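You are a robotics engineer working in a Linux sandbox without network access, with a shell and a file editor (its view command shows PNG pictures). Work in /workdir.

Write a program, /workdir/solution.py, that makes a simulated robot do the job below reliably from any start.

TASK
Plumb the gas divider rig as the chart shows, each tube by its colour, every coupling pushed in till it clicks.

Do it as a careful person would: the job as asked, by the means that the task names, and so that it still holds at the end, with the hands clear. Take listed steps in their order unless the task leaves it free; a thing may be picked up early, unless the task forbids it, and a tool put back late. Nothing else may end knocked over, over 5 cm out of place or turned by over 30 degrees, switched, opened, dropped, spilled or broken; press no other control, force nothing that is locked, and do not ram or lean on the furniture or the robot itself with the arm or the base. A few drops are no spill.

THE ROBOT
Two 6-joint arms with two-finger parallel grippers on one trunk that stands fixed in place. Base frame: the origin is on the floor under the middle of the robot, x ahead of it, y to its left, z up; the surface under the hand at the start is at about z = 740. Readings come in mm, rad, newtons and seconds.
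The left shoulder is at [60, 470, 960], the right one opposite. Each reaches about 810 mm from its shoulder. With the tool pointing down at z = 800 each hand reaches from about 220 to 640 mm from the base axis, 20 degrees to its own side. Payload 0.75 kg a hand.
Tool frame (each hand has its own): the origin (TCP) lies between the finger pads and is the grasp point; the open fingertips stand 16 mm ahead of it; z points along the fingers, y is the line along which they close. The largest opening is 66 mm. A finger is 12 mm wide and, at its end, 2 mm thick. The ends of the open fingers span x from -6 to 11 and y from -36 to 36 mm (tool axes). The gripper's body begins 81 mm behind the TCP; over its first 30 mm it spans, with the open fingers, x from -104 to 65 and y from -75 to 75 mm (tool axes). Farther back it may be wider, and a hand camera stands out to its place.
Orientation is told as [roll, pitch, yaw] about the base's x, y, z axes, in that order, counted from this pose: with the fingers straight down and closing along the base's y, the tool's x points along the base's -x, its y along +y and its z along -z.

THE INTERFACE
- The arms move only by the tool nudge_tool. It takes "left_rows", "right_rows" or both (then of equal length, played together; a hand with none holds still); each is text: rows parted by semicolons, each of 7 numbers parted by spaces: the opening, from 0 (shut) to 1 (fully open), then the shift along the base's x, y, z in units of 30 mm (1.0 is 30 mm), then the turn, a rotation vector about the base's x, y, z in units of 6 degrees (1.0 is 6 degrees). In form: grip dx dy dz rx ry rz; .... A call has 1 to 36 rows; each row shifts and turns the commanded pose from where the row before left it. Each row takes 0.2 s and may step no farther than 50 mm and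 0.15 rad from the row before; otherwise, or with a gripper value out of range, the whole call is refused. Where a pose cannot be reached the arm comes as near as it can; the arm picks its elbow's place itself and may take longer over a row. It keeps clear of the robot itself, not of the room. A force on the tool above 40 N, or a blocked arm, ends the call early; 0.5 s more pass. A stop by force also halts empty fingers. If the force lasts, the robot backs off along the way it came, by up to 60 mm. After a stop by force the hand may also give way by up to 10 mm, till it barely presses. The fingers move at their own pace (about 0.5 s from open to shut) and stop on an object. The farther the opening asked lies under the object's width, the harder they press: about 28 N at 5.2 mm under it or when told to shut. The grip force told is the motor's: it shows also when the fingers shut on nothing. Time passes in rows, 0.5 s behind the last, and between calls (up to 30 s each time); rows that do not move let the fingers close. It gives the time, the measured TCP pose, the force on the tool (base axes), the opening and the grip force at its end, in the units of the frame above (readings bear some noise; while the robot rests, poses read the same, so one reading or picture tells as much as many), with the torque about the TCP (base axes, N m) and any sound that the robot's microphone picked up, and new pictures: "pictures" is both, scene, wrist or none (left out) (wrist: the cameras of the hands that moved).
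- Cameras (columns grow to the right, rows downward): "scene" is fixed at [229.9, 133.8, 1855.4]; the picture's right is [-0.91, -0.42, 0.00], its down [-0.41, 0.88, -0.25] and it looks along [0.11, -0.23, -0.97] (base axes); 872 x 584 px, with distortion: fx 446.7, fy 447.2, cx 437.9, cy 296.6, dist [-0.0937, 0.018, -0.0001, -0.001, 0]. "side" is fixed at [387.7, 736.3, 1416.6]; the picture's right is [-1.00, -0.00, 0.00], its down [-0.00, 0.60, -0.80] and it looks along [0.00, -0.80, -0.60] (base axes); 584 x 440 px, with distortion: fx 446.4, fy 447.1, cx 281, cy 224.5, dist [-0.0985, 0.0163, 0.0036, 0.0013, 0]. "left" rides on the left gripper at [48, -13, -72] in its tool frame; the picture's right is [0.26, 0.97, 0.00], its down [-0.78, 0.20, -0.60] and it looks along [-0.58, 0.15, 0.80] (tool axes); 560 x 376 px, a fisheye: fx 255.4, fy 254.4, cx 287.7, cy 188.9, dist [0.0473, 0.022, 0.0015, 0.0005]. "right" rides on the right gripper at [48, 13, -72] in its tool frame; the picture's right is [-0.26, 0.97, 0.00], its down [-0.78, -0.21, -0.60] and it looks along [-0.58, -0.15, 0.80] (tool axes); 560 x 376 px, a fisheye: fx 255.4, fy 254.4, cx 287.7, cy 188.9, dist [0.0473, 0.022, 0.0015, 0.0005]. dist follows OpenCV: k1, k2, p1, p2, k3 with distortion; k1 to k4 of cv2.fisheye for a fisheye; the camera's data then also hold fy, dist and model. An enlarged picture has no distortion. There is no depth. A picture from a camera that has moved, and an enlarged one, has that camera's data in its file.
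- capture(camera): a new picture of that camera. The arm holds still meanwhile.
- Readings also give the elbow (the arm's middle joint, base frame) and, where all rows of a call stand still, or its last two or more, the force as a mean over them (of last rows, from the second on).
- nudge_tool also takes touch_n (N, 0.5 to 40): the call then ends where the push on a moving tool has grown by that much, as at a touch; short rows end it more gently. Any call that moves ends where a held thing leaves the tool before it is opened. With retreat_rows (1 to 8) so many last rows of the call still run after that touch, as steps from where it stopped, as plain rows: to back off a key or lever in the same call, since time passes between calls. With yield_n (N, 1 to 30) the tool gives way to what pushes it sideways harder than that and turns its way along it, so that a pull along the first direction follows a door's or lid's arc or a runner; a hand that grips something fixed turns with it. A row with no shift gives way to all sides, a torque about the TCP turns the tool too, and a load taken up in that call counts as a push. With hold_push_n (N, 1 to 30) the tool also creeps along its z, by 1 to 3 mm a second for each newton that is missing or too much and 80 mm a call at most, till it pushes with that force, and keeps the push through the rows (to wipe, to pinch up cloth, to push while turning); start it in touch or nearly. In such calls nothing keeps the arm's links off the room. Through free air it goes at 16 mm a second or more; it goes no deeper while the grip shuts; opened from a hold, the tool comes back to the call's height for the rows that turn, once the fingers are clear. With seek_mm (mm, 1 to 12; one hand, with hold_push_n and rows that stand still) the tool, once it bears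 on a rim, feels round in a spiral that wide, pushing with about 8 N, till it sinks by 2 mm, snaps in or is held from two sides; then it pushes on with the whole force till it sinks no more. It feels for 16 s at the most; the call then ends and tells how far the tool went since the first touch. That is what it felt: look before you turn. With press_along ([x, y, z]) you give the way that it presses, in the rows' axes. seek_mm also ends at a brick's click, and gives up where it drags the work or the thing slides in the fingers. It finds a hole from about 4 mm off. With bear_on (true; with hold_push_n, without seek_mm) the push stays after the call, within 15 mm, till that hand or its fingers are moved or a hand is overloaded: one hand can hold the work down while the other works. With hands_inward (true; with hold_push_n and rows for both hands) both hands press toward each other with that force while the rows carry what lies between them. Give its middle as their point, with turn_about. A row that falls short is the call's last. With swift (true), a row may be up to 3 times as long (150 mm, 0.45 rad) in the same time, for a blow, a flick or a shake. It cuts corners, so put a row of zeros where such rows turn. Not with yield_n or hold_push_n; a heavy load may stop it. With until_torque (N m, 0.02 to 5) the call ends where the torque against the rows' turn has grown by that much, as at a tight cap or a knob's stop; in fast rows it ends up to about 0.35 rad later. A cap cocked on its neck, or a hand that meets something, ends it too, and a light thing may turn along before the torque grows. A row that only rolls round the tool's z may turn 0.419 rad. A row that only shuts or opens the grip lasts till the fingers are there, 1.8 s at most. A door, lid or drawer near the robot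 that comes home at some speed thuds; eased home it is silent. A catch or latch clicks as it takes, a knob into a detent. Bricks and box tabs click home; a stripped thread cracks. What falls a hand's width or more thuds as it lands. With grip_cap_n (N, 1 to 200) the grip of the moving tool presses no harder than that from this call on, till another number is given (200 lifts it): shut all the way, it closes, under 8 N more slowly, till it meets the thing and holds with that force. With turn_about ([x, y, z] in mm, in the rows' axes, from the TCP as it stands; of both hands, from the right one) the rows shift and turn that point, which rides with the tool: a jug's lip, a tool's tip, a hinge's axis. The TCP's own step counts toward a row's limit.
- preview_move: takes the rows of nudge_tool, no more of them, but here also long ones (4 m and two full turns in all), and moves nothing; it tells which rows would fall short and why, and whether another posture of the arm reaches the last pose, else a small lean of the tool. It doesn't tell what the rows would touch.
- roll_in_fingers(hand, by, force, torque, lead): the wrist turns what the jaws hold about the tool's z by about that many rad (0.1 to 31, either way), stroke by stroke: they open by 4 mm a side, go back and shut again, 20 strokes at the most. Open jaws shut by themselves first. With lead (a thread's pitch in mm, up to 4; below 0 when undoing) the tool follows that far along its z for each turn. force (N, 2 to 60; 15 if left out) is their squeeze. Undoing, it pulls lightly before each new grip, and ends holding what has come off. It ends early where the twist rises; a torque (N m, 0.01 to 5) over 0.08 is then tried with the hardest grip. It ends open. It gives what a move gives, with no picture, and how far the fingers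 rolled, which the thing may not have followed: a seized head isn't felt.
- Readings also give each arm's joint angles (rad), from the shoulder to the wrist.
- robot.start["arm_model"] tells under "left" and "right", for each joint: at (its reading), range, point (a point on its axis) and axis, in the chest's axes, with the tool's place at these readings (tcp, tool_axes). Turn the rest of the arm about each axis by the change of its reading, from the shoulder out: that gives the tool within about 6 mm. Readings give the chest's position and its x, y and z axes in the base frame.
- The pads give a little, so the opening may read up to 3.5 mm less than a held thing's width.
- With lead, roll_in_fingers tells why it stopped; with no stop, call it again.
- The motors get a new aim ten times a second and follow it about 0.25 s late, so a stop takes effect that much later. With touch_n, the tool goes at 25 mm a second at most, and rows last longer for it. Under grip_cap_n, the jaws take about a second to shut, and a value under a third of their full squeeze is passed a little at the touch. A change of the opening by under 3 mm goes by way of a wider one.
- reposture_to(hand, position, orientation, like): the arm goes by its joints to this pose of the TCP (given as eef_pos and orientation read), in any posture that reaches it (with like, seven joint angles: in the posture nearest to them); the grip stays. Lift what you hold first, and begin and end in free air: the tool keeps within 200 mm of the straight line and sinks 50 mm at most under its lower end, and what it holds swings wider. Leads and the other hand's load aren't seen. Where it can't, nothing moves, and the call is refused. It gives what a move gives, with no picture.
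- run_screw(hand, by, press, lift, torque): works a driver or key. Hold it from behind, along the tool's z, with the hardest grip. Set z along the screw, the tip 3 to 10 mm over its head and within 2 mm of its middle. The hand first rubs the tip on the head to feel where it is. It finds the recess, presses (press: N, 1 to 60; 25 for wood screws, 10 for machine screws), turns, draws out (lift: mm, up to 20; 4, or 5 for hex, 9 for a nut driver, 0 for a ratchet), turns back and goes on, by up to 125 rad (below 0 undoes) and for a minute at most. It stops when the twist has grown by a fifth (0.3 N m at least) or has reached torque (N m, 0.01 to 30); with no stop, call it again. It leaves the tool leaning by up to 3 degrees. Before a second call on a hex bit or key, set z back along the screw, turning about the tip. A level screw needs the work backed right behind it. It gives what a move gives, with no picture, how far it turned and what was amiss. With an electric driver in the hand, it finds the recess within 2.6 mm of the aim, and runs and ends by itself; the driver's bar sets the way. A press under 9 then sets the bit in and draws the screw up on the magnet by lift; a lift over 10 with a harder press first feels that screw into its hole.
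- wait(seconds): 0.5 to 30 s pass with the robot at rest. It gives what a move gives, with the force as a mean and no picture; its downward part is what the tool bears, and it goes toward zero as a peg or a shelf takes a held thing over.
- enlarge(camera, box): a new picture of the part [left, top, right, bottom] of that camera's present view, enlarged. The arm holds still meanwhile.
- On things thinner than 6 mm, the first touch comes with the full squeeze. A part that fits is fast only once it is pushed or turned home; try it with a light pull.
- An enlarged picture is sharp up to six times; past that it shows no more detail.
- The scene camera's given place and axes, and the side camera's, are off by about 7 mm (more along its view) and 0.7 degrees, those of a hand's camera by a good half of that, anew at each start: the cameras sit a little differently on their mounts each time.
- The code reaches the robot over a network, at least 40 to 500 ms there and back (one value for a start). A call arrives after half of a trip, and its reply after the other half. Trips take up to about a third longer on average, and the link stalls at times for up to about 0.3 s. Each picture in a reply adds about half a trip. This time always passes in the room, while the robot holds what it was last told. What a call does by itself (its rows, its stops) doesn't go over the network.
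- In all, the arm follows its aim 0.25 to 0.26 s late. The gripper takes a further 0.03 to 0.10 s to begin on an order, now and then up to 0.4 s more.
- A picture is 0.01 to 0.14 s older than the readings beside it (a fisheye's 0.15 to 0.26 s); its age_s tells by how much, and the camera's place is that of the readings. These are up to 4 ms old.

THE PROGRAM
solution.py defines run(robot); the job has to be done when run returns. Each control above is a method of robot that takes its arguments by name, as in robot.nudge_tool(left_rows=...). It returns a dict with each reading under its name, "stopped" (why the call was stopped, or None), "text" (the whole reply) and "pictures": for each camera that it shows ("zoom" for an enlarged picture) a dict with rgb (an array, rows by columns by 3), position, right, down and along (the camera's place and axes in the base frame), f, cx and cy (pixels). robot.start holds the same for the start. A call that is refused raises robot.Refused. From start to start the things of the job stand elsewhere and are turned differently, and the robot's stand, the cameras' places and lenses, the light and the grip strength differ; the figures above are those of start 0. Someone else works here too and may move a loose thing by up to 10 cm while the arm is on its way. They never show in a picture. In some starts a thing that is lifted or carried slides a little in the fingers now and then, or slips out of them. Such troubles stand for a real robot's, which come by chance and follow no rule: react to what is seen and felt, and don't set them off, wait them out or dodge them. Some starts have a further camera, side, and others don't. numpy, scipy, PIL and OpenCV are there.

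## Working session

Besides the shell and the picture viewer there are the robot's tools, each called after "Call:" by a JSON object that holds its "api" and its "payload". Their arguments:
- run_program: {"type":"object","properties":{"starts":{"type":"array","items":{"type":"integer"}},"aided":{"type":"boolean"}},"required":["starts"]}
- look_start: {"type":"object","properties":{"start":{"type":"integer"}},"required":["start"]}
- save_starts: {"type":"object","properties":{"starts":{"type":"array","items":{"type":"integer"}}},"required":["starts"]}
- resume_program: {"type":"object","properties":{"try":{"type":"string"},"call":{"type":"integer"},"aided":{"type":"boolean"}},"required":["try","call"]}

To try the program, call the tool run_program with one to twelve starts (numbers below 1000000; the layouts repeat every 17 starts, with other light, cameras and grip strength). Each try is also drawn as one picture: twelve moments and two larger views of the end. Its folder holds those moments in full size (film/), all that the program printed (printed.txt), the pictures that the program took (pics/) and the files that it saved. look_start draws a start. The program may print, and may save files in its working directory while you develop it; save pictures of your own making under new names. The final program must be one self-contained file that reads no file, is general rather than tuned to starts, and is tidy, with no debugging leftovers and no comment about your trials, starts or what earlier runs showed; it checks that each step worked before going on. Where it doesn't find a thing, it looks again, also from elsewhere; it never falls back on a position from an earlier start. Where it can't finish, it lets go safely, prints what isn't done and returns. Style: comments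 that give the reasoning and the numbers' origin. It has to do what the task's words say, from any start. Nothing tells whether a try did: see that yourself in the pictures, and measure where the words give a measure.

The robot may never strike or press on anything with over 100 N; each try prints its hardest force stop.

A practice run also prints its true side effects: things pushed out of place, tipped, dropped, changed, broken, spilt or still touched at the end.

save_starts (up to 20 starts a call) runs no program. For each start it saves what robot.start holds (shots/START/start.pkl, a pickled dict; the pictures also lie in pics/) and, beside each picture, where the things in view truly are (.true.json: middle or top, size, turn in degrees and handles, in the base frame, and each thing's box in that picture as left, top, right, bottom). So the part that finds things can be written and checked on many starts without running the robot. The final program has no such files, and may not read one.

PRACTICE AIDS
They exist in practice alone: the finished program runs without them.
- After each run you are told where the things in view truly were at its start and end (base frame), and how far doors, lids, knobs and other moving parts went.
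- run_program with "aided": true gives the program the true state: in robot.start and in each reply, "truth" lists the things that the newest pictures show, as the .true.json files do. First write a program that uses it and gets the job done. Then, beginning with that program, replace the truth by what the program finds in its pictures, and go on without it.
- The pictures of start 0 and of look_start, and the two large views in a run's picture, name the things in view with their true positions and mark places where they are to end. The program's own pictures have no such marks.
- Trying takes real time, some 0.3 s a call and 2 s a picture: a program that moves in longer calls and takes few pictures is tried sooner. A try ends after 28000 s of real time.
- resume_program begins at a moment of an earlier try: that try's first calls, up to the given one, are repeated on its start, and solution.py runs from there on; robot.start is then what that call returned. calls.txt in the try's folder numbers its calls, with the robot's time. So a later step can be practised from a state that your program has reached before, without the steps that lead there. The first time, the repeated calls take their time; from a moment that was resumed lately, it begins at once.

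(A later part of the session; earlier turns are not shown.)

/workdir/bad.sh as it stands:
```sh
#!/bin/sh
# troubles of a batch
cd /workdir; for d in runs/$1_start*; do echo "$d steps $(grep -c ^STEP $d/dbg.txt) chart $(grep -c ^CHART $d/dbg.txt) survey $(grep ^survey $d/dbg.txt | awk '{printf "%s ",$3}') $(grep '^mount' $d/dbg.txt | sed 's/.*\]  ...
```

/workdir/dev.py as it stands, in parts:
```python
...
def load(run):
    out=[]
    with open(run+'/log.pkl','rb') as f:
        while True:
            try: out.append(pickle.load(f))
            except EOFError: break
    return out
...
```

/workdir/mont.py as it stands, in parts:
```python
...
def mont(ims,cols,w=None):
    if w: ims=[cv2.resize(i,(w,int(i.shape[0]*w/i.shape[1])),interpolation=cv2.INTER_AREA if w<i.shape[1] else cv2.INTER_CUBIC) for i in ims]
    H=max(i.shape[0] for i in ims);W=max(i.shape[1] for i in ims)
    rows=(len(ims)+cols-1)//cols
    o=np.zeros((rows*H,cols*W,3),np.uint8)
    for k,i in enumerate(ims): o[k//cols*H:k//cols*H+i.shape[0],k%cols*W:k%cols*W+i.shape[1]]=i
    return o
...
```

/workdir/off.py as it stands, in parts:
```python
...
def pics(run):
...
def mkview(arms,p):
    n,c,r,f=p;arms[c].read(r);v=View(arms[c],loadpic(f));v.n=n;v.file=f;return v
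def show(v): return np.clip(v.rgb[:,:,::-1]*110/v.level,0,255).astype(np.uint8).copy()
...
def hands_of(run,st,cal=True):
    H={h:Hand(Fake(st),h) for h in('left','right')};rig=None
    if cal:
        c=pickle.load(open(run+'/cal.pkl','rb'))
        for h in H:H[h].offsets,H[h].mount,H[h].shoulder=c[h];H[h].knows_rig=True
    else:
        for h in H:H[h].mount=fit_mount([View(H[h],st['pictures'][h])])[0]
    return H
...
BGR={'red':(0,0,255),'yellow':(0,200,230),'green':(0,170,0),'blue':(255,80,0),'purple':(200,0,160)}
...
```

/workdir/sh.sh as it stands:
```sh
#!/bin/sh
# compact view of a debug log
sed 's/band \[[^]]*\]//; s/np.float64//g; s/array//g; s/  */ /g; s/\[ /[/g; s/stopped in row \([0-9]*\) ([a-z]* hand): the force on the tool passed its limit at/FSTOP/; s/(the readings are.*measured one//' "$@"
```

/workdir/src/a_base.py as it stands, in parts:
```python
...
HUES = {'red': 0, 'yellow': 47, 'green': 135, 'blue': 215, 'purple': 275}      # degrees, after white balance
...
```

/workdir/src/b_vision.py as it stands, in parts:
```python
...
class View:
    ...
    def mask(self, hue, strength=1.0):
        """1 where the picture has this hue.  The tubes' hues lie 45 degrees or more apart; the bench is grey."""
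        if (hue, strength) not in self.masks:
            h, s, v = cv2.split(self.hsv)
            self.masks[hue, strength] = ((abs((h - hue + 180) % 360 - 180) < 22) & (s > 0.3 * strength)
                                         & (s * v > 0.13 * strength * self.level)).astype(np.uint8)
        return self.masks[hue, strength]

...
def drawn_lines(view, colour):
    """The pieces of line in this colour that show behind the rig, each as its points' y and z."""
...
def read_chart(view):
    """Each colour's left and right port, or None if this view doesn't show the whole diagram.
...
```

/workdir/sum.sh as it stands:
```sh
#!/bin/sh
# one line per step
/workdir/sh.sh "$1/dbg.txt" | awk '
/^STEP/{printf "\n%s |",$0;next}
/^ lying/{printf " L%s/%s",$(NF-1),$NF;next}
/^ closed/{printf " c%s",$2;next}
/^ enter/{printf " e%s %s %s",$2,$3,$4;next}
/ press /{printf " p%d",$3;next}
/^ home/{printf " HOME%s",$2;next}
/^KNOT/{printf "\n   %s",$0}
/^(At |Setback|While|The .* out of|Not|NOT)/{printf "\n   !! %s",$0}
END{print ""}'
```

Call:
{"api": "run_program", "payload": {"starts": [68,69,70,71,72,73,74,75,79,80,82,83]}}

```text
start 68: the program ran to its end; ended at 621 s after 334 calls; force stops 1, the hardest at 40 N; side effects: none; picture: runs/024_start68/film.png
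truly, at the start (base frame, mm): yellow tube middle [294.0, 86.0, 744.0]; yellow coupling middle [407.0, 167.0, 747.0], turned -69.0 degrees; yellow coupling middle [435.0, 91.0, 747.0], turned -74.0 degrees; red tube middle [271.0, 234.0, 743.0]; red coupling middle [393.0, 302.0, 747.0], turned -78.0 degrees; red coupling middle [410.0, 224.0, 747.0], turned -78.0 degrees; blue tube middle [328.0, -10.0, 743.0]; blue coupling middle [467.0, -3.0, 747.0], turned -102.0 degrees; blue coupling middle [448.0, -81.0, 747.0], turned -104.0 degrees; green tube middle [354.0, -384.0, 743.0]; green coupling middle [492.0, -402.0, 747.0], turned -114.0 degrees; green coupling middle [460.0, -475.0, 747.0], turned -114.0 degrees; purple tube middle [326.0, -203.0, 743.0]; purple coupling middle [450.0, -138.0, 747.0], turned -79.0 degrees; purple coupling middle [465.0, -217.0, 747.0], turned -79.0 degrees
truly, at the end (base frame, mm): yellow tube middle [422.0, 195.0, 756.0]; yellow coupling middle [552.0, 258.0, 780.0], turned -90.0 degrees; yellow coupling middle [553.0, 148.0, 780.0], turned -90.0 degrees; red tube middle [451.0, 160.0, 761.0]; red coupling middle [552.0, 332.0, 779.0], turned -90.0 degrees; red coupling middle [553.0, -12.0, 780.0], turned -90.0 degrees; blue tube middle [423.0, -5.0, 756.0]; blue coupling middle [551.0, 82.0, 780.0], turned -90.0 degrees; blue coupling middle [553.0, -80.0, 780.0], turned -89.0 degrees; green tube middle [421.0, -186.0, 758.0]; green coupling middle [552.0, -148.0, 780.0], turned -89.0 degrees; green coupling middle [553.0, -242.0, 780.0], turned -90.0 degrees; purple tube middle [422.0, -372.0, 757.0]; purple coupling middle [553.0, -308.0, 780.0], turned -90.0 degrees; purple coupling middle [553.0, -420.0, 780.0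], turned -90.0 degrees
10 plugged; setbacks 0

start 69: the program ran to its end; ended at 899 s after 413 calls; force stops 2, the hardest at 40 N; side effects: none; picture: runs/024_start69/film.png
truly, at the start (base frame, mm): yellow tube middle [292.0, 6.0, 743.0]; yellow coupling middle [411.0, 78.0, 747.0], turned -76.0 degrees; yellow coupling middle [431.0, 1.0, 747.0], turned -76.0 degrees; red tube middle [295.0, 200.0, 743.0]; red coupling middle [403.0, 289.0, 747.0], turned -67.0 degrees; red coupling middle [434.0, 215.0, 747.0], turned -67.0 degrees; blue tube middle [330.0, -248.0, 743.0]; blue coupling middle [457.0, -188.0, 747.0], turned -82.0 degrees; blue coupling middle [469.0, -267.0, 747.0], turned -82.0 degrees; green tube middle [347.0, -444.0, 743.0]; green coupling middle [470.0, -377.0, 747.0], turned -78.0 degrees; green coupling middle [486.0, -455.0, 747.0], turned -78.0 degrees; purple tube middle [316.0, -286.0, 744.0]; purple coupling middle [442.0, -229.0, 747.0], turned -79.0 degrees; purple coupling middle [455.0, -308.0, 747.0], turned -80.0 degrees
truly, at the end (base frame, mm): yellow tube middle [422.0, 149.0, 756.0]; yellow coupling middle [552.0, 208.0, 780.0], turned -91.0 degrees; yellow coupling middle [553.0, 98.0, 780.0], turned -91.0 degrees; red tube middle [450.0, 111.0, 764.0]; red coupling middle [553.0, 282.0, 780.0], turned -90.0 degrees; red coupling middle [553.0, -62.0, 779.0], turned -90.0 degrees; blue tube middle [423.0, -45.0, 757.0]; blue coupling middle [553.0, 32.0, 780.0], turned -89.0 degrees; blue coupling middle [552.0, -130.0, 780.0], turned -90.0 degrees; green tube middle [421.0, -238.0, 757.0]; green coupling middle [553.0, -198.0, 780.0], turned -89.0 degrees; green coupling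 middle [553.0, -292.0, 780.0], turned -90.0 degrees; purple tube middle [422.0, -426.0, 758.0]; purple coupling middle [553.0, -358.0, 780.0], turned -90.0 degrees; purple coupling middle [552.0, -470.0, 780.0], turned -89.0 degrees
10 plugged; setbacks 0

start 70: the program ran to its end; ended at 919 s after 378 calls; force stops 0; side effects: none; picture: runs/024_start70/film.png
truly, at the start (base frame, mm): yellow tube middle [350.0, 64.0, 743.0]; yellow coupling middle [490.0, 63.0, 747.0], turned -107.0 degrees; yellow coupling middle [467.0, -13.0, 747.0], turned -107.0 degrees; red tube middle [338.0, 251.0, 743.0]; red coupling middle [477.0, 234.0, 747.0], turned -114.0 degrees; red coupling middle [445.0, 161.0, 747.0], turned -114.0 degrees; blue tube middle [334.0, -115.0, 743.0]; blue coupling middle [470.0, -85.0, 747.0], turned -94.0 degrees; blue coupling middle [464.0, -165.0, 747.0], turned -94.0 degrees; green tube middle [276.0, -397.0, 743.0]; green coupling middle [410.0, -359.0, 747.0], turned -91.0 degrees; green coupling middle [409.0, -439.0, 747.0], turned -91.0 degrees; purple tube middle [353.0, -290.0, 744.0]; purple coupling middle [484.0, -289.0, 747.0], turned -96.0 degrees; purple coupling middle [476.0, -369.0, 747.0], turned -96.0 degrees
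truly, at the end (base frame, mm): yellow tube middle [421.0, 146.0, 756.0]; yellow coupling middle [552.0, 208.0, 780.0], turned -90.0 degrees; yellow coupling middle [553.0, 98.0, 780.0], turned -90.0 degrees; red tube middle [451.0, 110.0, 762.0]; red coupling middle [553.0, 282.0, 780.0], turned -90.0 degrees; red coupling middle [553.0, -62.0, 780.0], turned -90.0 degrees; blue tube middle [423.0, -54.0, 757.0]; blue coupling middle [553.0, 32.0, 780.0], turned -90.0 degrees; blue coupling middle [553.0, -130.0, 780.0], turned -90.0 degrees; green tube middle [425.0, -267.0, 758.0]; green coupling middle [553.0, -198.0, 780.0], turned -90.0 degrees; green coupling middle [553.0, -292.0, 780.0], turned -90.0 degrees; purple tube middle [424.0, -393.0, 760.0]; purple coupling middle [553.0, -358.0, 780.0], turned -90.0 degrees; purple coupling middle [553.0, -470.0, 780.0], turned -90.0 degrees
10 plugged; setbacks 1

start 71: the program ran to its end; ended at 838 s after 405 calls; force stops 0; side effects: none; picture: runs/024_start71/film.png
truly, at the start (base frame, mm): yellow tube middle [355.0, -82.0, 743.0]; yellow coupling middle [459.0, 11.0, 747.0], turned -65.0 degrees; yellow coupling middle [493.0, -61.0, 747.0], turned -65.0 degrees; red tube middle [361.0, 257.0, 743.0]; red coupling middle [497.0, 225.0, 747.0], turned -120.0 degrees; red coupling middle [457.0, 156.0, 747.0], turned -120.0 degrees; blue tube middle [306.0, -228.0, 743.0]; blue coupling middle [419.0, -146.0, 747.0], turned -70.0 degrees; blue coupling middle [445.0, -222.0, 747.0], turned -72.0 degrees; green tube middle [346.0, -469.0, 743.0]; green coupling middle [482.0, -500.0, 747.0], turned -120.0 degrees; green coupling middle [442.0, -570.0, 747.0], turned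 -120.0 degrees; purple tube middle [291.0, -335.0, 744.0]; purple coupling middle [414.0, -268.0, 747.0], turned -76.0 degrees; purple coupling middle [430.0, -347.0, 747.0], turned -80.0 degrees
truly, at the end (base frame, mm): yellow tube middle [422.0, 96.0, 756.0]; yellow coupling middle [553.0, 158.0, 780.0], turned -90.0 degrees; yellow coupling middle [553.0, 48.0, 780.0], turned -90.0 degrees; red tube middle [450.0, 64.0, 761.0]; red coupling middle [552.0, 232.0, 780.0], turned -90.0 degrees; red coupling middle [552.0, -112.0, 780.0], turned -90.0 degrees; blue tube middle [423.0, -105.0, 757.0]; blue coupling middle [552.0, -18.0, 780.0], turned -89.0 degrees; blue coupling middle [553.0, -180.0, 780.0], turned -90.0 degrees; green tube middle [423.0, -296.0, 757.0]; green coupling middle [553.0, -248.0, 780.0], turned -90.0 degrees; green coupling middle [553.0, -342.0, 780.0], turned -90.0 degrees; purple tube middle [421.0, -472.0, 759.0]; purple coupling middle [552.0, -408.0, 780.0], turned -91.0 degrees; purple coupling middle [553.0, -520.0, 780.0], turned -90.0 degrees; peg board middle [428.0, 730.0, 750.0], turned -90.0 degrees
10 plugged; setbacks 0

start 72: the program ran to its end; ended at 833 s after 448 calls; force stops 2, the hardest at 40 N; side effects: none; picture: runs/024_start72/film.png
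truly, at the start (base frame, mm): yellow tube middle [274.0, 126.0, 743.0]; yellow coupling middle [394.0, 197.0, 747.0], turned -76.0 degrees; yellow coupling middle [413.0, 120.0, 747.0], turned -76.0 degrees; red tube middle [324.0, 291.0, 743.0]; red coupling middle [435.0, 376.0, 747.0], turned -69.0 degrees; red coupling middle [464.0, 301.0, 747.0], turned -69.0 degrees; blue tube middle [289.0, 82.0, 744.0]; blue coupling middle [433.0, 48.0, 747.0], turned -122.0 degrees; blue coupling middle [375.0, -16.0, 747.0], turned -112.0 degrees; green tube middle [302.0, -274.0, 743.0]; green coupling middle [442.0, -287.0, 747.0], turned -112.0 degrees; green coupling middle [411.0, -361.0, 747.0], turned -112.0 degrees; purple tube middle [358.0, -129.0, 743.0]; purple coupling middle [492.0, -166.0, 747.0], turned -122.0 degrees; purple coupling middle [450.0, -234.0, 747.0], turned -122.0 degrees
truly, at the end (base frame, mm): yellow tube middle [371.0, 254.0, 755.0]; yellow coupling middle [502.0, 308.0, 780.0], turned -90.0 degrees; yellow coupling middle [503.0, 198.0, 780.0], turned -90.0 degrees; red tube middle [399.0, 211.0, 763.0]; red coupling middle [503.0, 382.0, 780.0], turned -90.0 degrees; red coupling middle [502.0, 38.0, 780.0], turned -91.0 degrees; blue tube middle [373.0, 44.0, 756.0]; blue coupling middle [503.0, 132.0, 780.0], turned -90.0 degrees; blue coupling middle [502.0, -30.0, 780.0], turned -89.0 degrees; green tube middle [372.0, -143.0, 758.0]; green coupling middle [503.0, -98.0, 780.0], turned -90.0 degrees; green coupling middle [503.0, -192.0, 780.0], turned -89.0 degrees; purple tube middle [382.0, -276.0, 759.0]; purple coupling middle [503.0, -258.0, 780.0], turned -89.0 degrees; purple coupling middle [503.0, -370.0, 780.0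], turned -90.0 degrees
10 plugged; setbacks 1

start 73: the program ran to its end; ended at 910 s after 378 calls; force stops 0; side effects: none; picture: runs/024_start73/film.png
truly, at the start (base frame, mm): yellow tube middle [305.0, 54.0, 743.0]; yellow coupling middle [426.0, 124.0, 747.0], turned -77.0 degrees; yellow coupling middle [444.0, 46.0, 747.0], turned -77.0 degrees; red tube middle [360.0, 257.0, 743.0]; red coupling middle [467.0, 347.0, 747.0], turned -67.0 degrees; red coupling middle [499.0, 273.0, 747.0], turned -67.0 degrees; blue tube middle [306.0, -77.0, 743.0]; blue coupling middle [432.0, -15.0, 747.0], turned -80.0 degrees; blue coupling middle [445.0, -94.0, 747.0], turned -80.0 degrees; green tube middle [343.0, -384.0, 743.0]; green coupling middle [460.0, -308.0, 747.0], turned -74.0 degrees; green coupling middle [483.0, -385.0, 747.0], turned -74.0 degrees; purple tube middle [380.0, -221.0, 743.0]; purple coupling middle [511.0, -171.0, 747.0], turned -86.0 degrees; purple coupling middle [517.0, -250.0, 747.0], turned -86.0 degrees
truly, at the end (base frame, mm): yellow tube middle [422.0, 206.0, 756.0]; yellow coupling middle [553.0, 258.0, 780.0], turned -91.0 degrees; yellow coupling middle [553.0, 148.0, 779.0], turned -90.0 degrees; red tube middle [449.0, 161.0, 763.0]; red coupling middle [552.0, 332.0, 780.0], turned -90.0 degrees; red coupling middle [552.0, -12.0, 780.0], turned -90.0 degrees; blue tube middle [423.0, -5.0, 757.0]; blue coupling middle [552.0, 82.0, 780.0], turned -91.0 degrees; blue coupling middle [552.0, -80.0, 780.0], turned -89.0 degrees; green tube middle [421.0, -190.0, 757.0]; green coupling middle [553.0, -148.0, 780.0], turned -90.0 degrees; green coupling middle [553.0, -242.0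, 779.0], turned -89.0 degrees; purple tube middle [422.0, -371.0, 756.0]; purple coupling middle [553.0, -308.0, 779.0], turned -90.0 degrees; purple coupling middle [553.0, -420.0, 780.0], turned -90.0 degrees; bridge tube middle [358.0, 830.0, 773.0], turned -90.0 degrees
10 plugged; setbacks 0

start 74: the program ran to its end; ended at 803 s after 415 calls; force stops 2, the hardest at 40 N; side effects: none; picture: runs/024_start74/film.png
truly, at the start (base frame, mm): yellow tube middle [340.0, 7.0, 744.0]; yellow coupling middle [439.0, 106.0, 747.0], turned -61.0 degrees; yellow coupling middle [476.0, 35.0, 747.0], turned -65.0 degrees; red tube middle [374.0, 275.0, 743.0]; red coupling middle [514.0, 279.0, 747.0], turned -105.0 degrees; red coupling middle [493.0, 201.0, 747.0], turned -105.0 degrees; blue tube middle [321.0, -98.0, 744.0]; blue coupling middle [457.0, -67.0, 747.0], turned -93.0 degrees; blue coupling middle [453.0, -148.0, 747.0], turned -95.0 degrees; green tube middle [267.0, -364.0, 743.0]; green coupling middle [389.0, -298.0, 747.0], turned -80.0 degrees; green coupling middle [406.0, -374.0, 747.0], turned -78.0 degrees; purple tube middle [374.0, -232.0, 743.0]; purple coupling middle [513.0, -234.0, 747.0], turned -107.0 degrees; purple coupling middle [490.0, -310.0, 747.0], turned -108.0 degrees
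truly, at the end (base frame, mm): yellow tube middle [421.0, 149.0, 756.0]; yellow coupling middle [552.0, 208.0, 780.0], turned -91.0 degrees; yellow coupling middle [552.0, 98.0, 780.0], turned -91.0 degrees; red tube middle [450.0, 111.0, 761.0]; red coupling middle [553.0, 282.0, 780.0], turned -90.0 degrees; red coupling middle [552.0, -62.0, 780.0], turned -89.0 degrees; blue tube middle [423.0, -55.0, 756.0]; blue coupling middle [553.0, 32.0, 780.0], turned -91.0 degrees; blue coupling middle [552.0, -130.0, 780.0], turned -90.0 degrees; green tube middle [422.0, -263.0, 756.0]; green coupling middle [552.0, -198.0, 779.0], turned -89.0 degrees; green coupling middle [552.0, -292.0, 780.0], turned -89.0 degrees; purple tube middle [421.0, -419.0, 757.0]; purple coupling middle [553.0, -358.0, 780.0], turned -90.0 degrees; purple coupling middle [553.0, -470.0, 780.0], turned -90.0 degrees; bridge tube middle [358.0, 780.0, 773.0], turned -90.0 degrees
10 plugged; setbacks 0

start 75: the program ran to its end; ended at 773 s after 401 calls; force stops 0; side effects: none; picture: runs/024_start75/film.png
truly, at the start (base frame, mm): yellow tube middle [381.0, 15.0, 743.0]; yellow coupling middle [480.0, 114.0, 747.0], turned -62.0 degrees; yellow coupling middle [518.0, 43.0, 747.0], turned -62.0 degrees; red tube middle [308.0, 143.0, 743.0]; red coupling middle [406.0, 243.0, 747.0], turned -61.0 degrees; red coupling middle [445.0, 173.0, 747.0], turned -61.0 degrees; blue tube middle [386.0, -154.0, 743.0]; blue coupling middle [471.0, -44.0, 747.0], turned -54.0 degrees; blue coupling middle [518.0, -108.0, 747.0], turned -54.0 degrees; green tube middle [302.0, -458.0, 743.0]; green coupling middle [391.0, -349.0, 747.0], turned -57.0 degrees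; green coupling middle [436.0, -417.0, 747.0], turned -56.0 degrees; purple tube middle [367.0, -315.0, 743.0]; purple coupling middle [498.0, -268.0, 747.0], turned -87.0 degrees; purple coupling middle [503.0, -347.0, 747.0], turned -87.0 degrees
truly, at the end (base frame, mm): yellow tube middle [421.0, 150.0, 756.0]; yellow coupling middle [552.0, 208.0, 780.0], turned -91.0 degrees; yellow coupling middle [552.0, 98.0, 780.0], turned -91.0 degrees; red tube middle [450.0, 110.0, 762.0]; red coupling middle [552.0, 282.0, 780.0], turned -90.0 degrees; red coupling middle [552.0, -62.0, 779.0], turned -89.0 degrees; blue tube middle [422.0, -54.0, 757.0]; blue coupling middle [552.0, 32.0, 780.0], turned -90.0 degrees; blue coupling middle [552.0, -130.0, 780.0], turned -90.0 degrees; green tube middle [421.0, -257.0, 756.0]; green coupling middle [553.0, -198.0, 780.0], turned -90.0 degrees; green coupling middle [552.0, -292.0, 780.0], turned -89.0 degrees; purple tube middle [435.0, -377.0, 760.0]; purple coupling middle [553.0, -358.0, 780.0], turned -90.0 degrees; purple coupling middle [552.0, -470.0, 780.0], turned -90.0 degrees
10 plugged; setbacks 0

start 79: the program ran to its end; ended at 958 s after 462 calls; force stops 1, the hardest at 40 N; side effects: none; picture: runs/024_start79/film.png
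truly, at the start (base frame, mm): yellow tube middle [381.0, 88.0, 744.0]; yellow coupling middle [521.0, 127.0, 747.0], turned -99.0 degrees; yellow coupling middle [509.0, 48.0, 747.0], turned -99.0 degrees; red tube middle [291.0, 116.0, 743.0]; red coupling middle [428.0, 142.0, 747.0], turned -96.0 degrees; red coupling middle [420.0, 63.0, 747.0], turned -96.0 degrees; blue tube middle [322.0, -147.0, 744.0]; blue coupling middle [446.0, -72.0, 747.0], turned -75.0 degrees; blue coupling middle [456.0, -150.0, 747.0], turned -74.0 degrees; green tube middle [373.0, -391.0, 743.0]; green coupling middle [505.0, -436.0, 747.0], turned -126.0 degrees; green coupling middle [459.0, -501.0, 747.0], turned -126.0 degrees; purple tube middle [368.0, -257.0, 744.0]; purple coupling middle [501.0, -280.0, 747.0], turned -124.0 degrees; purple coupling middle [485.0, -316.0, 747.0], turned -99.0 degrees
truly, at the end (base frame, mm): yellow tube middle [438.0, 96.0, 758.0]; yellow coupling middle [553.0, 208.0, 780.0], turned -88.0 degrees; yellow coupling middle [552.0, 98.0, 780.0], turned -89.0 degrees; red tube middle [450.0, 111.0, 762.0]; red coupling middle [553.0, 282.0, 780.0], turned -90.0 degrees; red coupling middle [553.0, -62.0, 780.0], turned -90.0 degrees; blue tube middle [423.0, -45.0, 755.0]; blue coupling middle [552.0, 32.0, 780.0], turned -90.0 degrees; blue coupling middle [552.0, -130.0, 779.0], turned -90.0 degrees; green tube middle [421.0, -238.0, 757.0]; green coupling middle [552.0, -198.0, 780.0], turned -90.0 degrees; green coupling middle [552.0, -292.0, 779.0], turned -89.0 degrees; purple tube middle [422.0, -425.0, 757.0]; purple coupling middle [553.0, -358.0, 780.0], turned -90.0 degrees; purple coupling middle [553.0, -470.0, 780.0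], turned -90.0 degrees
10 plugged; setbacks 0

start 80: the program ran to its end; ended at 702 s after 390 calls; force stops 1, the hardest at 40 N; side effects: none; picture: runs/024_start80/film.png
truly, at the start (base frame, mm): yellow tube middle [275.0, 174.0, 744.0]; yellow coupling middle [409.0, 140.0, 747.0], turned -120.0 degrees; yellow coupling middle [374.0, 73.0, 747.0], turned -118.0 degrees; red tube middle [289.0, 236.0, 744.0]; red coupling middle [425.0, 273.0, 747.0], turned -92.0 degrees; red coupling middle [421.0, 196.0, 747.0], turned -92.0 degrees; blue tube middle [317.0, -13.0, 744.0]; blue coupling middle [439.0, 72.0, 747.0], turned -88.0 degrees; blue coupling middle [442.0, -8.0, 747.0], turned -88.0 degrees; green tube middle [342.0, -317.0, 743.0]; green coupling middle [482.0, -318.0, 747.0], turned -107.0 degrees; green coupling middle [459.0, -394.0, 747.0], turned -107.0 degrees; purple tube middle [290.0, -87.0, 743.0]; purple coupling middle [427.0, -61.0, 747.0], turned -96.0 degrees; purple coupling middle [420.0, -140.0, 747.0], turned -96.0 degrees
truly, at the end (base frame, mm): yellow tube middle [411.0, 149.0, 765.0]; yellow coupling middle [502.0, 257.0, 780.0], turned -89.0 degrees; yellow coupling middle [503.0, 148.0, 780.0], turned -91.0 degrees; red tube middle [413.0, 172.0, 761.0]; red coupling middle [502.0, 332.0, 780.0], turned -90.0 degrees; red coupling middle [503.0, -12.0, 780.0], turned -91.0 degrees; blue tube middle [378.0, -25.0, 756.0]; blue coupling middle [503.0, 82.0, 780.0], turned -90.0 degrees; blue coupling middle [503.0, -80.0, 780.0], turned -89.0 degrees; green tube middle [371.0, -203.0, 757.0]; green coupling middle [502.0, -148.0, 780.0], turned -90.0 degrees; green coupling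 middle [503.0, -242.0, 780.0], turned -89.0 degrees; purple tube middle [371.0, -369.0, 756.0]; purple coupling middle [503.0, -308.0, 779.0], turned -90.0 degrees; purple coupling middle [503.0, -420.0, 779.0], turned -90.0 degrees; bridge tube middle [448.0, 830.0, 773.0], turned -90.0 degrees
10 plugged; setbacks 1

start 82: the program ran to its end; ended at 906 s after 396 calls; force stops 1, the hardest at 40 N; side effects: none; picture: runs/024_start82/film.png
truly, at the start (base frame, mm): yellow tube middle [331.0, -68.0, 743.0]; yellow coupling middle [412.0, 47.0, 747.0], turned -52.0 degrees; yellow coupling middle [461.0, -16.0, 747.0], turned -52.0 degrees; red tube middle [331.0, 245.0, 743.0]; red coupling middle [455.0, 309.0, 747.0], turned -79.0 degrees; red coupling middle [470.0, 230.0, 747.0], turned -79.0 degrees; blue tube middle [300.0, -155.0, 746.0]; blue coupling middle [430.0, -99.0, 747.0], turned -81.0 degrees; blue coupling middle [436.0, -178.0, 747.0], turned -87.0 degrees; green tube middle [348.0, -452.0, 743.0]; green coupling middle [454.0, -361.0, 747.0], turned -66.0 degrees; green coupling middle [487.0, -434.0, 747.0], turned -66.0 degrees; purple tube middle [312.0, -233.0, 743.0]; purple coupling middle [451.0, -236.0, 747.0], turned -108.0 degrees; purple coupling middle [427.0, -312.0, 747.0], turned -108.0 degrees; tubing chart middle [821.0, -183.0, 931.0], turned -84.0 degrees
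truly, at the end (base frame, mm): yellow tube middle [422.0, 144.0, 756.0]; yellow coupling middle [552.0, 208.0, 780.0], turned -91.0 degrees; yellow coupling middle [553.0, 98.0, 780.0], turned -91.0 degrees; red tube middle [450.0, 111.0, 763.0]; red coupling middle [553.0, 282.0, 780.0], turned -90.0 degrees; red coupling middle [553.0, -62.0, 780.0], turned -90.0 degrees; blue tube middle [423.0, -54.0, 756.0]; blue coupling middle [552.0, 32.0, 780.0], turned -89.0 degrees; blue coupling middle [553.0, -130.0, 780.0], turned -90.0 degrees; green tube middle [421.0, -237.0, 757.0]; green coupling middle [552.0, -198.0, 780.0], turned -90.0 degrees; green coupling middle [553.0, -292.0, 779.0], turned -89.0 degrees; purple tube middle [422.0, -424.0, 756.0]; purple coupling middle [552.0, -358.0, 779.0], turned -89.0 degrees; purple coupling middle [553.0, -470.0, 780.0], turned -90.0 degrees; bridge tube middle [358.0, 780.0, 773.0], turned -90.0 degrees
10 plugged; setbacks 0

start 83: the program ran to its end; ended at 989 s after 432 calls; force stops 0; side effects: none; picture: runs/024_start83/film.png
truly, at the start (base frame, mm): yellow tube middle [287.0, 104.0, 744.0]; yellow coupling middle [440.0, 129.0, 747.0], turned -95.0 degrees; yellow coupling middle [398.0, 56.0, 747.0], turned -91.0 degrees; red tube middle [286.0, 307.0, 743.0]; red coupling middle [414.0, 363.0, 747.0], turned -83.0 degrees; red coupling middle [424.0, 283.0, 747.0], turned -83.0 degrees; blue tube middle [267.0, -10.0, 744.0]; blue coupling middle [406.0, -16.0, 747.0], turned -110.0 degrees; blue coupling middle [380.0, -93.0, 747.0], turned -111.0 degrees; green tube middle [333.0, -329.0, 743.0]; green coupling middle [466.0, -372.0, 747.0], turned -125.0 degrees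; green coupling middle [420.0, -438.0, 747.0], turned -124.0 degrees; purple tube middle [334.0, -273.0, 745.0]; purple coupling middle [460.0, -215.0, 747.0], turned -81.0 degrees; purple coupling middle [474.0, -291.0, 747.0], turned -87.0 degrees
truly, at the end (base frame, mm): yellow tube middle [371.0, 203.0, 756.0]; yellow coupling middle [502.0, 258.0, 780.0], turned -91.0 degrees; yellow coupling middle [503.0, 148.0, 779.0], turned -90.0 degrees; red tube middle [400.0, 162.0, 764.0]; red coupling middle [503.0, 332.0, 780.0], turned -90.0 degrees; red coupling middle [503.0, -12.0, 780.0], turned -91.0 degrees; blue tube middle [373.0, -4.0, 757.0]; blue coupling middle [503.0, 82.0, 780.0], turned -89.0 degrees; blue coupling middle [502.0, -80.0, 780.0], turned -90.0 degrees; green tube middle [371.0, -186.0, 757.0]; green coupling middle [503.0, -148.0, 780.0], turned -90.0 degrees; green coupling middle [503.0, -242.0, 779.0], turned -90.0 degrees; purple tube middle [371.0, -370.0, 758.0]; purple coupling middle [503.0, -308.0, 780.0], turned -90.0 degrees; purple coupling middle [503.0, -420.0, 780.0], turned -90.0 degrees; bridge tube middle [448.0, 830.0, 773.0], turned -90.0 degrees
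10 plugged; setbacks 0
```

```bash
cd /workdir && ./bad.sh 024
```

```text
runs/024_start68 steps 11 chart 1 survey [0.31 [0.34  1.0 1.0 
runs/024_start69 steps 14 chart 1 survey [0.47 [0.22  1.0 1.0 
STEP 342 red [-150. -292. 7.] -53 -> 4 right [30. 0.] 20 1.74 -2 [15. 15.] -1.0 | L510/0.99 c12.5 e[1.1 1.9 -3.3] p10 p10 p17 p22 p25 p28
   !! At divider SPAN, the right arm FSTOP 40 N  p10 p17 p22 p25
   !! At divider SPAN, the right arm FSTOP 40 N  HOME[12.6
runs/024_start70 steps 13 chart 1 survey [0.4 [0.26  1.0 1.0 
STEP 297 purple [-92. -650. 7.] -9 -> 9 right [20. 0.] -10 0.2 -2 [15. 15.] -1.0 | L450/0.99 c12.9
   !! Setback: no clear way for the right arm
runs/024_start71 steps 15 chart 1 survey [0.34 [0.34  1.0 1.0 
runs/024_start72 steps 15 chart 1 survey [0.31 [0.33  1.0 1.0 
STEP 122 red [-82. -7. 7.] 22 -> 0 left [20. 0.] 10 0.26 -2 [15. 15.] -1.0 | L534/1.0 c12.9 e[4.4 -0. -0.8] p10 p17 p22 p25
   !! At supply SPAN, the left arm FSTOP 40 N  HOME[13.6
STEP 204 purple [-67. -614. 7.] -33 -> 9 right [35. 0.] 0 0.2 -2 [15. 15.] -1.0 | L490/1.0 c12.6
   !! Setback: the right arm stopped in row 10 (right hand): the held thing left the tool; the commanded pose is now the measured one
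runs/024_start73 steps 12 chart 1 survey [0.32 [0.32  1.0 1.0 
runs/024_start74 steps 14 chart 3 survey [0.26 [0.34  1.0 1.0 
STEP 220 red [-53. -2. 7.] -15 -> 0 left [20. 0.] 0 0.06 -2 [15. 15.] -1.0 | L497/0.99 c12.9 e[5.4 -0.4 -0. p10 p17 p22 p25
   !! At supply SPAN, the left arm FSTOP 40 N  HOME[13.2
STEP 357 purple [-110. -534. 7.] 7 -> 9 right [20. 0.] -10 0.16 -2 [15. 15.] -1.0 | L540/1.0 c12.6 e[5.3 -0.1 -0.1] p10 p17 p22 p25
   !! At analyser feed IN, the right arm FSTOP 40 N  HOME[13.
runs/024_start75 steps 14 chart 1 survey [0.28 [0.29  1.0 1.0 
runs/024_start79 steps 16 chart 1 survey [0.33 [0.29  1.0 1.0 
STEP 185 red [-139. -139. 7.] -5 -> 0 left [25. 0.] 0 0.02 -2 [15. 8.8] 3.0 | L536/1.0 c12.6 e[4.5 0.5 -0.7] p10 p17 p22 p25 p28
   !! At supply SPAN, the left arm FSTOP 40 N  p10 p17 p22 HOME[13.1
runs/024_start80 steps 12 chart 1 survey [0.29 [0.21  1.0 1.0 
STEP 313 red [-37. -118. 7.] -45 -> 4 left [20. 0.] 20 1.21 -7 [11.5 15. ] -1.0 | L535/0.99 c13.0 e[1.6 -2.4 -3.4] p10 p10 e[0.7 -2.9 -3.2] p10 p10
   !! Setback: the red coupling has slid too far in the fingers
STEP 358 red [-110. -347. 7.] -47 -> 4 left [30. 0.] 0 0.17 -2 [15. 15.] -1.0 | L476/1.0 c13.0 e[3.9 -1.1 -0.7] p10 p17 p22 p25 p28
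   !! At divider SPAN, the left arm FSTOP 40 N  HOME[13.3
runs/024_start82 steps 13 chart 1 survey [0.47 [0.37  1.0 1.0 
STEP 364 red [-130. -304. 7.] -47 -> 4 right [30. 0.] 20 1.21 -2 [15. 15.] -1.0 | L474/1.0 c12.9 e[6.1 -0.1 0.2] p10 p17 p22
   !! At divider SPAN, the right arm FSTOP 40 N  HOME[14.
runs/024_start83 steps 15 chart 1 survey [0.28 [0.31  1.0 1.0 
```

```bash
cd /workdir && cat > stops.py <<'E'
import sys
from dev import load
for run in sys.argv[1:]:
    for n,name,kw,r in load(run):
        if r.get('stopped') or (r.get('heard') and 'snap' not in str(r['heard'])): print(run[5:],n,str(r.get('stopped'))[:90],r.get('heard'))
E
python3 stops.py runs/024_start{68,72}; ./sh.sh runs/024_start68/dbg.txt | awk '/^STEP.*blue.*-> 3 [lr]/{f=1} f{print} /seat/{if(f)exit}' | cut -c1-180 | sed -n '8,30p'; echo; ./sh.sh runs/024_start70/dbg.txt | awk '/^STEP 297/{f=1} f{print} /seat/{if(f)exit}' | cut -c1-180 | head -16; echo;  ./sh.sh runs/024_start72/dbg.txt | awk '/^STEP 204/{f=1} f{print} /seat/{if(f)exit}' | cut -c1-180 | head -12; cat > t27.py <<'E'
from t17 import *
run=sys.argv[1];ns=[int(l.split()[1]) for l in open(run+'/dbg.txt') if l.startswith('CHART')]
st,lg,P=pics(run);H=hands_of(run,st);ims=[]
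for p in P:
    if p[0] in ns:
        v=mkview(H,p);print(run,read_chart(v),[(c[0],int(l[:,1].max())) for c in HUES for l in drawn_lines(v,c)]);im=show(v);ims.append(im.copy()[::-1,::-1])
        for c in HUES: im[(v.mask(HUES[c],.7)*v.seen)>0]=BGR[c]
        ims.append(im[::-1,::-1])
cv2.imwrite('v/a.png',mont(ims[::2]+ims[1::2],len(ims)//2,500))
E
python3 t27.py runs/024_start74
```

```text
024_start68 150 stopped in row 1 (left hand): the force on the tool passed its limit at 40 N (the readings None
024_start72 44 stopped in row 1 (left hand): the force on the tool passed its limit at 40 N (the readings None
024_start72 141 stopped in row 3 (left hand): the force on the tool passed its limit at 40 N (the readings snap
024_start72 213 stopped in row 10 (right hand): the held thing left the tool; the commanded pose is now th None
 123 left [-81.2 -248.9 75.1] err [-0.9 1.1 -1.1] [0.7 -0.1 0. ] q [-54 53 75 63 41 -101] dq [-3 3 0 4 10 2] F [11.3 -16.8 -9. ] 12.7 244.2
 124 left [-58.7 -249.2 52.2] err [0.6 0.8 1.9] [-0.5 -0.1 0.1] q [-52 58 71 65 38 -101] dq [3 -7 7 7 -6 -12] F [-11.6 13.9 6.5] 12.7 245.8
 held [(([0.2, 0.3, 15. ]), ([39.5, -0. ]), 0.98), (([0.2, 0.3, 15.1]), ([39.4, -0.1]), 0.96)] [1.2 0. 10.6] 30 317
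 port [-0.1 0.7 0.3] 53
 126 left [-51.4 -251.2 51.6] err [-0.9 -1.6 -0.5] [-0.3 -0.1 0.3] q [-50 59 66 51 39 -88] dq [-3 2 -2 2 1 -11] F [-13.2 15.9 4.3] 12.7 248.3
 held [(([0.2, 0.3, 15.1]), ([39.4, -0. ]), 0.98), (([0.3, 0.3, 15. ]), ([39.5, -0.1]), 0.98)] [1.1 0.3 12.3] 27 376
 port [0.2 0.5 0.2] 74
 128 left [-42.5 -248.9 51.6] err [0.6 0.9 -0.4] [0. 0.2 -0.1] q [-49 60 64 50 39 -85] dq [3 0 0 -7 -2 10] F [-12.5 15.8 5.6] 12.7 249.8
 tip [-5.4 0.9 -0.5]
 129 left [-30.3 -250. 51.6] err [-0.2 -0.1 -0.4] [-0. 0.2 0.4] q [-48 61 61 48 40 -82] dq [-1 3 -6 -8 7 2] F [-17.8 18.9 6.7] 12.7 251.6
 enter [6.8 0.1 -0.5]
 130 press 10.0 [1.2 0.1 0.1] [0.2 0.1 -0. ] F [-19.4 13. 6.2] []
 131 press 17.0 [1.2 0.2 -0.1] [0.3 -0.1 -0.2] F [-26.2 15. 5.6] []
 132 press 22.0 [3.1 0.4 -0.3] [0.6 -0.4 -0.6] F [-21.4 8.8 4. ] snap []
 home [12.4 0.3 -0. ]
The blue tube has clicked into scrubber OUT.
 136 left [-46.1 -252.4 96.7] err [-1.8 -2.8 -2.6] [0.2 0.2 -0.4] q [-50 55 64 46 43 -79] dq [-5 7 -6 -2 1 5] F [15.8 -16.1 -7.6] 29.8 259.4
 137 left [-195.4 -278.7 190.1] err [3.3 1. 5.1] [0.2 0.1 1.1] q [-53 38 68 -3 63 -39] dq [5 1 -19 5 21 -18] F [9.4 -13.7 -3.2] 29.8 262.2
 138 left [-73.6 -186.6 159.3] err [2.5 0.4 -0.7] [-0.8 0.1 0.3] q [-38 49 53 1 74 -24] dq [8 2 -2 -12 -7 4] F [-21.1 14.9 -3. ] 29.8 264.4
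 139 left [-194.8 -55. 193.9] err [-2.2 0.2 8.9] [0.1 -0. -0.3] q [-33 15 100 2 62 -19] dq [-4 -18 -9 2 27 2] F [13.5 -9. 0.9] 29.8 267.3
 140 left [-209.6 135. 246.3] err [3.2 -4.8 4.7] [-0.6 -1. -0.1] q [-1 0 106 0 74 -1] dq [-9 -6 -11 -11 -2 -4] F [-0.2 0.2 -9.8] 29.8 269.3
 141 right [-187.1 -603.5 178. ] err [1.4 -0.5 -7. ] [-0.5 0.7 -0.2] q [34 18 99 -4 60 19] dq [-3 22 -3 0 -3 1] F [-8.7 -6.7 1.2] 29.8 271.7
 142 right [-73.1 -473.5 153.5] err [-1.1 -2.3 -6.5] [-0.2 0.1 0.3] q [39 50 52 -4 74 24] dq [-2 -2 25 -1 -20 -6] F [-16. -13. -1.4] 29.8 274.6

STEP 297 purple [-92. -650. 7.] -9 -> 9 right [20. 0.] -10 0.2 -2 [15. 15.] -1.0
 298 right [-112.9 -647.1 75.2] err [-5.6 -2.6 -0.7] [-1.5 0.7 0.1] q [21 30 108 -26 31 63] dq [9 -4 10 -26 22 21] F [-9.5 -3.9 5. ] 29.7 729.7
 rough [-90.4 -649.9 7. ] [-9.1 0. ] 450
 lying [-92.6 -649.4 9.1] [-7.5 -3.8] moved [-1. 0.4 2.1] 68 450 0.99
 300 right [-94.7 -649.5 34.9] err [-0.5 -0.6 -1.9] [-0.3 -0.4 -0.5] q [18 38 104 -20 27 56] dq [4 4 5 -29 -7 39] F [-10.9 -1.7 5.2] 29.7 732.6
 301 right [-93.5 -649.5 17.9] err [0.7 -0.6 1.2] [0. 0.2 -0.1] q [18 40 103 -20 25 55] dq [-3 -1 -5 13 8 -13] F [-10.8 -1.6 6.7] 29.7 734.5
 closed 12.9
Setback: no clear way for the right arm
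 304 right [-114.3 -649.2 17.6] err [-1.7 -0.1 -0.5] [-0.2 0.5 0.3] q [19 38 108 -22 23 58] dq [1 0 0 10 7 -16] F [12.5 2.6 -6.4] 12.9 739.0
 305 right [-115.3 -648.1 30.1] err [-2.8 1. -1.7] [0.2 0.5 -0.2] q [19 36 108 -20 25 56] dq [2 2 3 14 2 -6] F [12.9 1.7 -9.2] 12.9 740.4
 306 right [-109.9 -650.2 24.2] err [2.6 -1.1 4.5] [0.1 -0.8 0.1] q [18 37 108 -23 23 59] dq [-4 -12 3 -9 -6 2] F [-8.2 -1.3 5.3] 12.9 742.0
 307 right [-109.1 -649.4 23.4] err [3.5 -0.2 3.7] [0.1 -0.7 -0. ] q [18 38 108 -23 23 59] dq [-2 -7 -4 -7 0 4] F [-11.4 -4.8 4.8] 12.9 743.4
 308 right [-111.5 -650. 22. ] err [1.1 -0.8 2.2] [-0. -0.4 0.2] q [18 38 108 -23 23 59] dq [-2 -6 3 -7 -3 1] F [3. 1.7 4.8] 12.9 744.9
 311 right [-114.2 -648.5 86.2] err [4.6 0.6 2.4] [-0.3 -0.1 0.3] q [19 28 107 -16 33 51] dq [-1 5 -18 0 12 -9] F [-0.8 -2.9 -10. ] 23.8 749.7
 312 right [-184. -860.9 187.3] err [1.4 3.7 2.3] [1.9 0.4 -0.6] q [-22 12 105 7 62 -38] dq [-6 7 -17 32 28 -7] F [0. 1.6 -8.2] 23.8 754.4
 313 right [-68. -732.3 156.9] err [0.9 0.6 -3.1] [-0.7 0.1 0.4] q [2 30 86 2 61 -13] dq [7 8 -1 -14 -5 6] F [-14.6 -0.6 -0.7] 23.8 757.3

STEP 204 purple [-67. -614. 7.] -33 -> 9 right [35. 0.] 0 0.2 -2 [15. 15.] -1.0
 205 right [-83. -606.2 72.3] err [-1. -2.3 -3.7] [-2.3 0.1 -0. ] q [49 42 93 -47 52 118] dq [8 20 -11 -11 32 0] F [-7.9 -10.2 5.3] 29.7 408.1
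 rough [-66. -613.5 7. ] [-33. 0.] 490
 lying [-67.8 -612.2 8.9] [-32.4 -1.9] moved [-0.6 1.4 1.9] 69 490 1.0
 207 right [-71.7 -607.9 38.1] err [0.3 1.6 1. ] [0.4 -0.3 -0.1] q [46 46 93 -48 45 120] dq [2 -2 0 -4 -3 9] F [-6.4 -4.1 6.4] 29.7 409.7
 208 right [-73.3 -610.5 19.3] err [-1.2 -1. 2.2] [-0.1 0.1 -0.2] q [46 49 93 -50 44 122] dq [1 -8 5 5 5 -3] F [-12.8 -10.6 11.9] 29.7 411.1
 209 right [-73.2 -610.4 19.3] err [-1.1 -0.9 2.2] [-0.1 0.1 -0.2] q [46 49 93 -50 44 122] dq [1 -7 4 5 5 -4] F [-9.3 -6.6 11.6] 29.4 412.0
 210 right [-73.1 -610.5 19.3] err [-1. -1. 2.2] [-0.1 0.1 -0.2] q [46 49 93 -50 44 122] dq [0 -7 4 5 5 -4] F [-6.8 -2.3 13. ] 29.4 413.0
 closed 12.6
 213 right [-75.9 -621.8 84.9] err [2.5 134.9 8.9] [-21.6 19.2 -26.7] q [40 37 93 -29 47 94] dq [613 193 -621 -2765 429 3527] F [-5.8 -5.5 2.7] 0.0 stopped in row 10 (right hand): 
Setback: the right arm stopped in row 10 (right hand): the held thing left the tool; the commanded pose is now the measured one
 216 right [-87.7 -615.5 132.7] err [-2.6 -0.2 -5.7] [-0.5 0.5 0. ] q [42 31 92 -26 55 92] dq [4 10 5 0 -1 4] F [-0.1 -1.2 -8.9] 24.1 420.4
runs/024_start74 None [('r', 263), ('r', 291), ('y', 287), ('g', 294), ('b', 292), ('p', 299)]
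runs/024_start74 None [('r', 254), ('r', 289), ('y', 274), ('g', 294), ('b', 291), ('p', 299)]
runs/024_start74 {'red': [0, 4], 'yellow': [1, 2], 'green': [6, 7], 'blue': [3, 5], 'purple': [8, 9]} [('r', 284), ('r', 291), ('y', 288), ('g', 295), ('b', 292), ('p', 298)]
```

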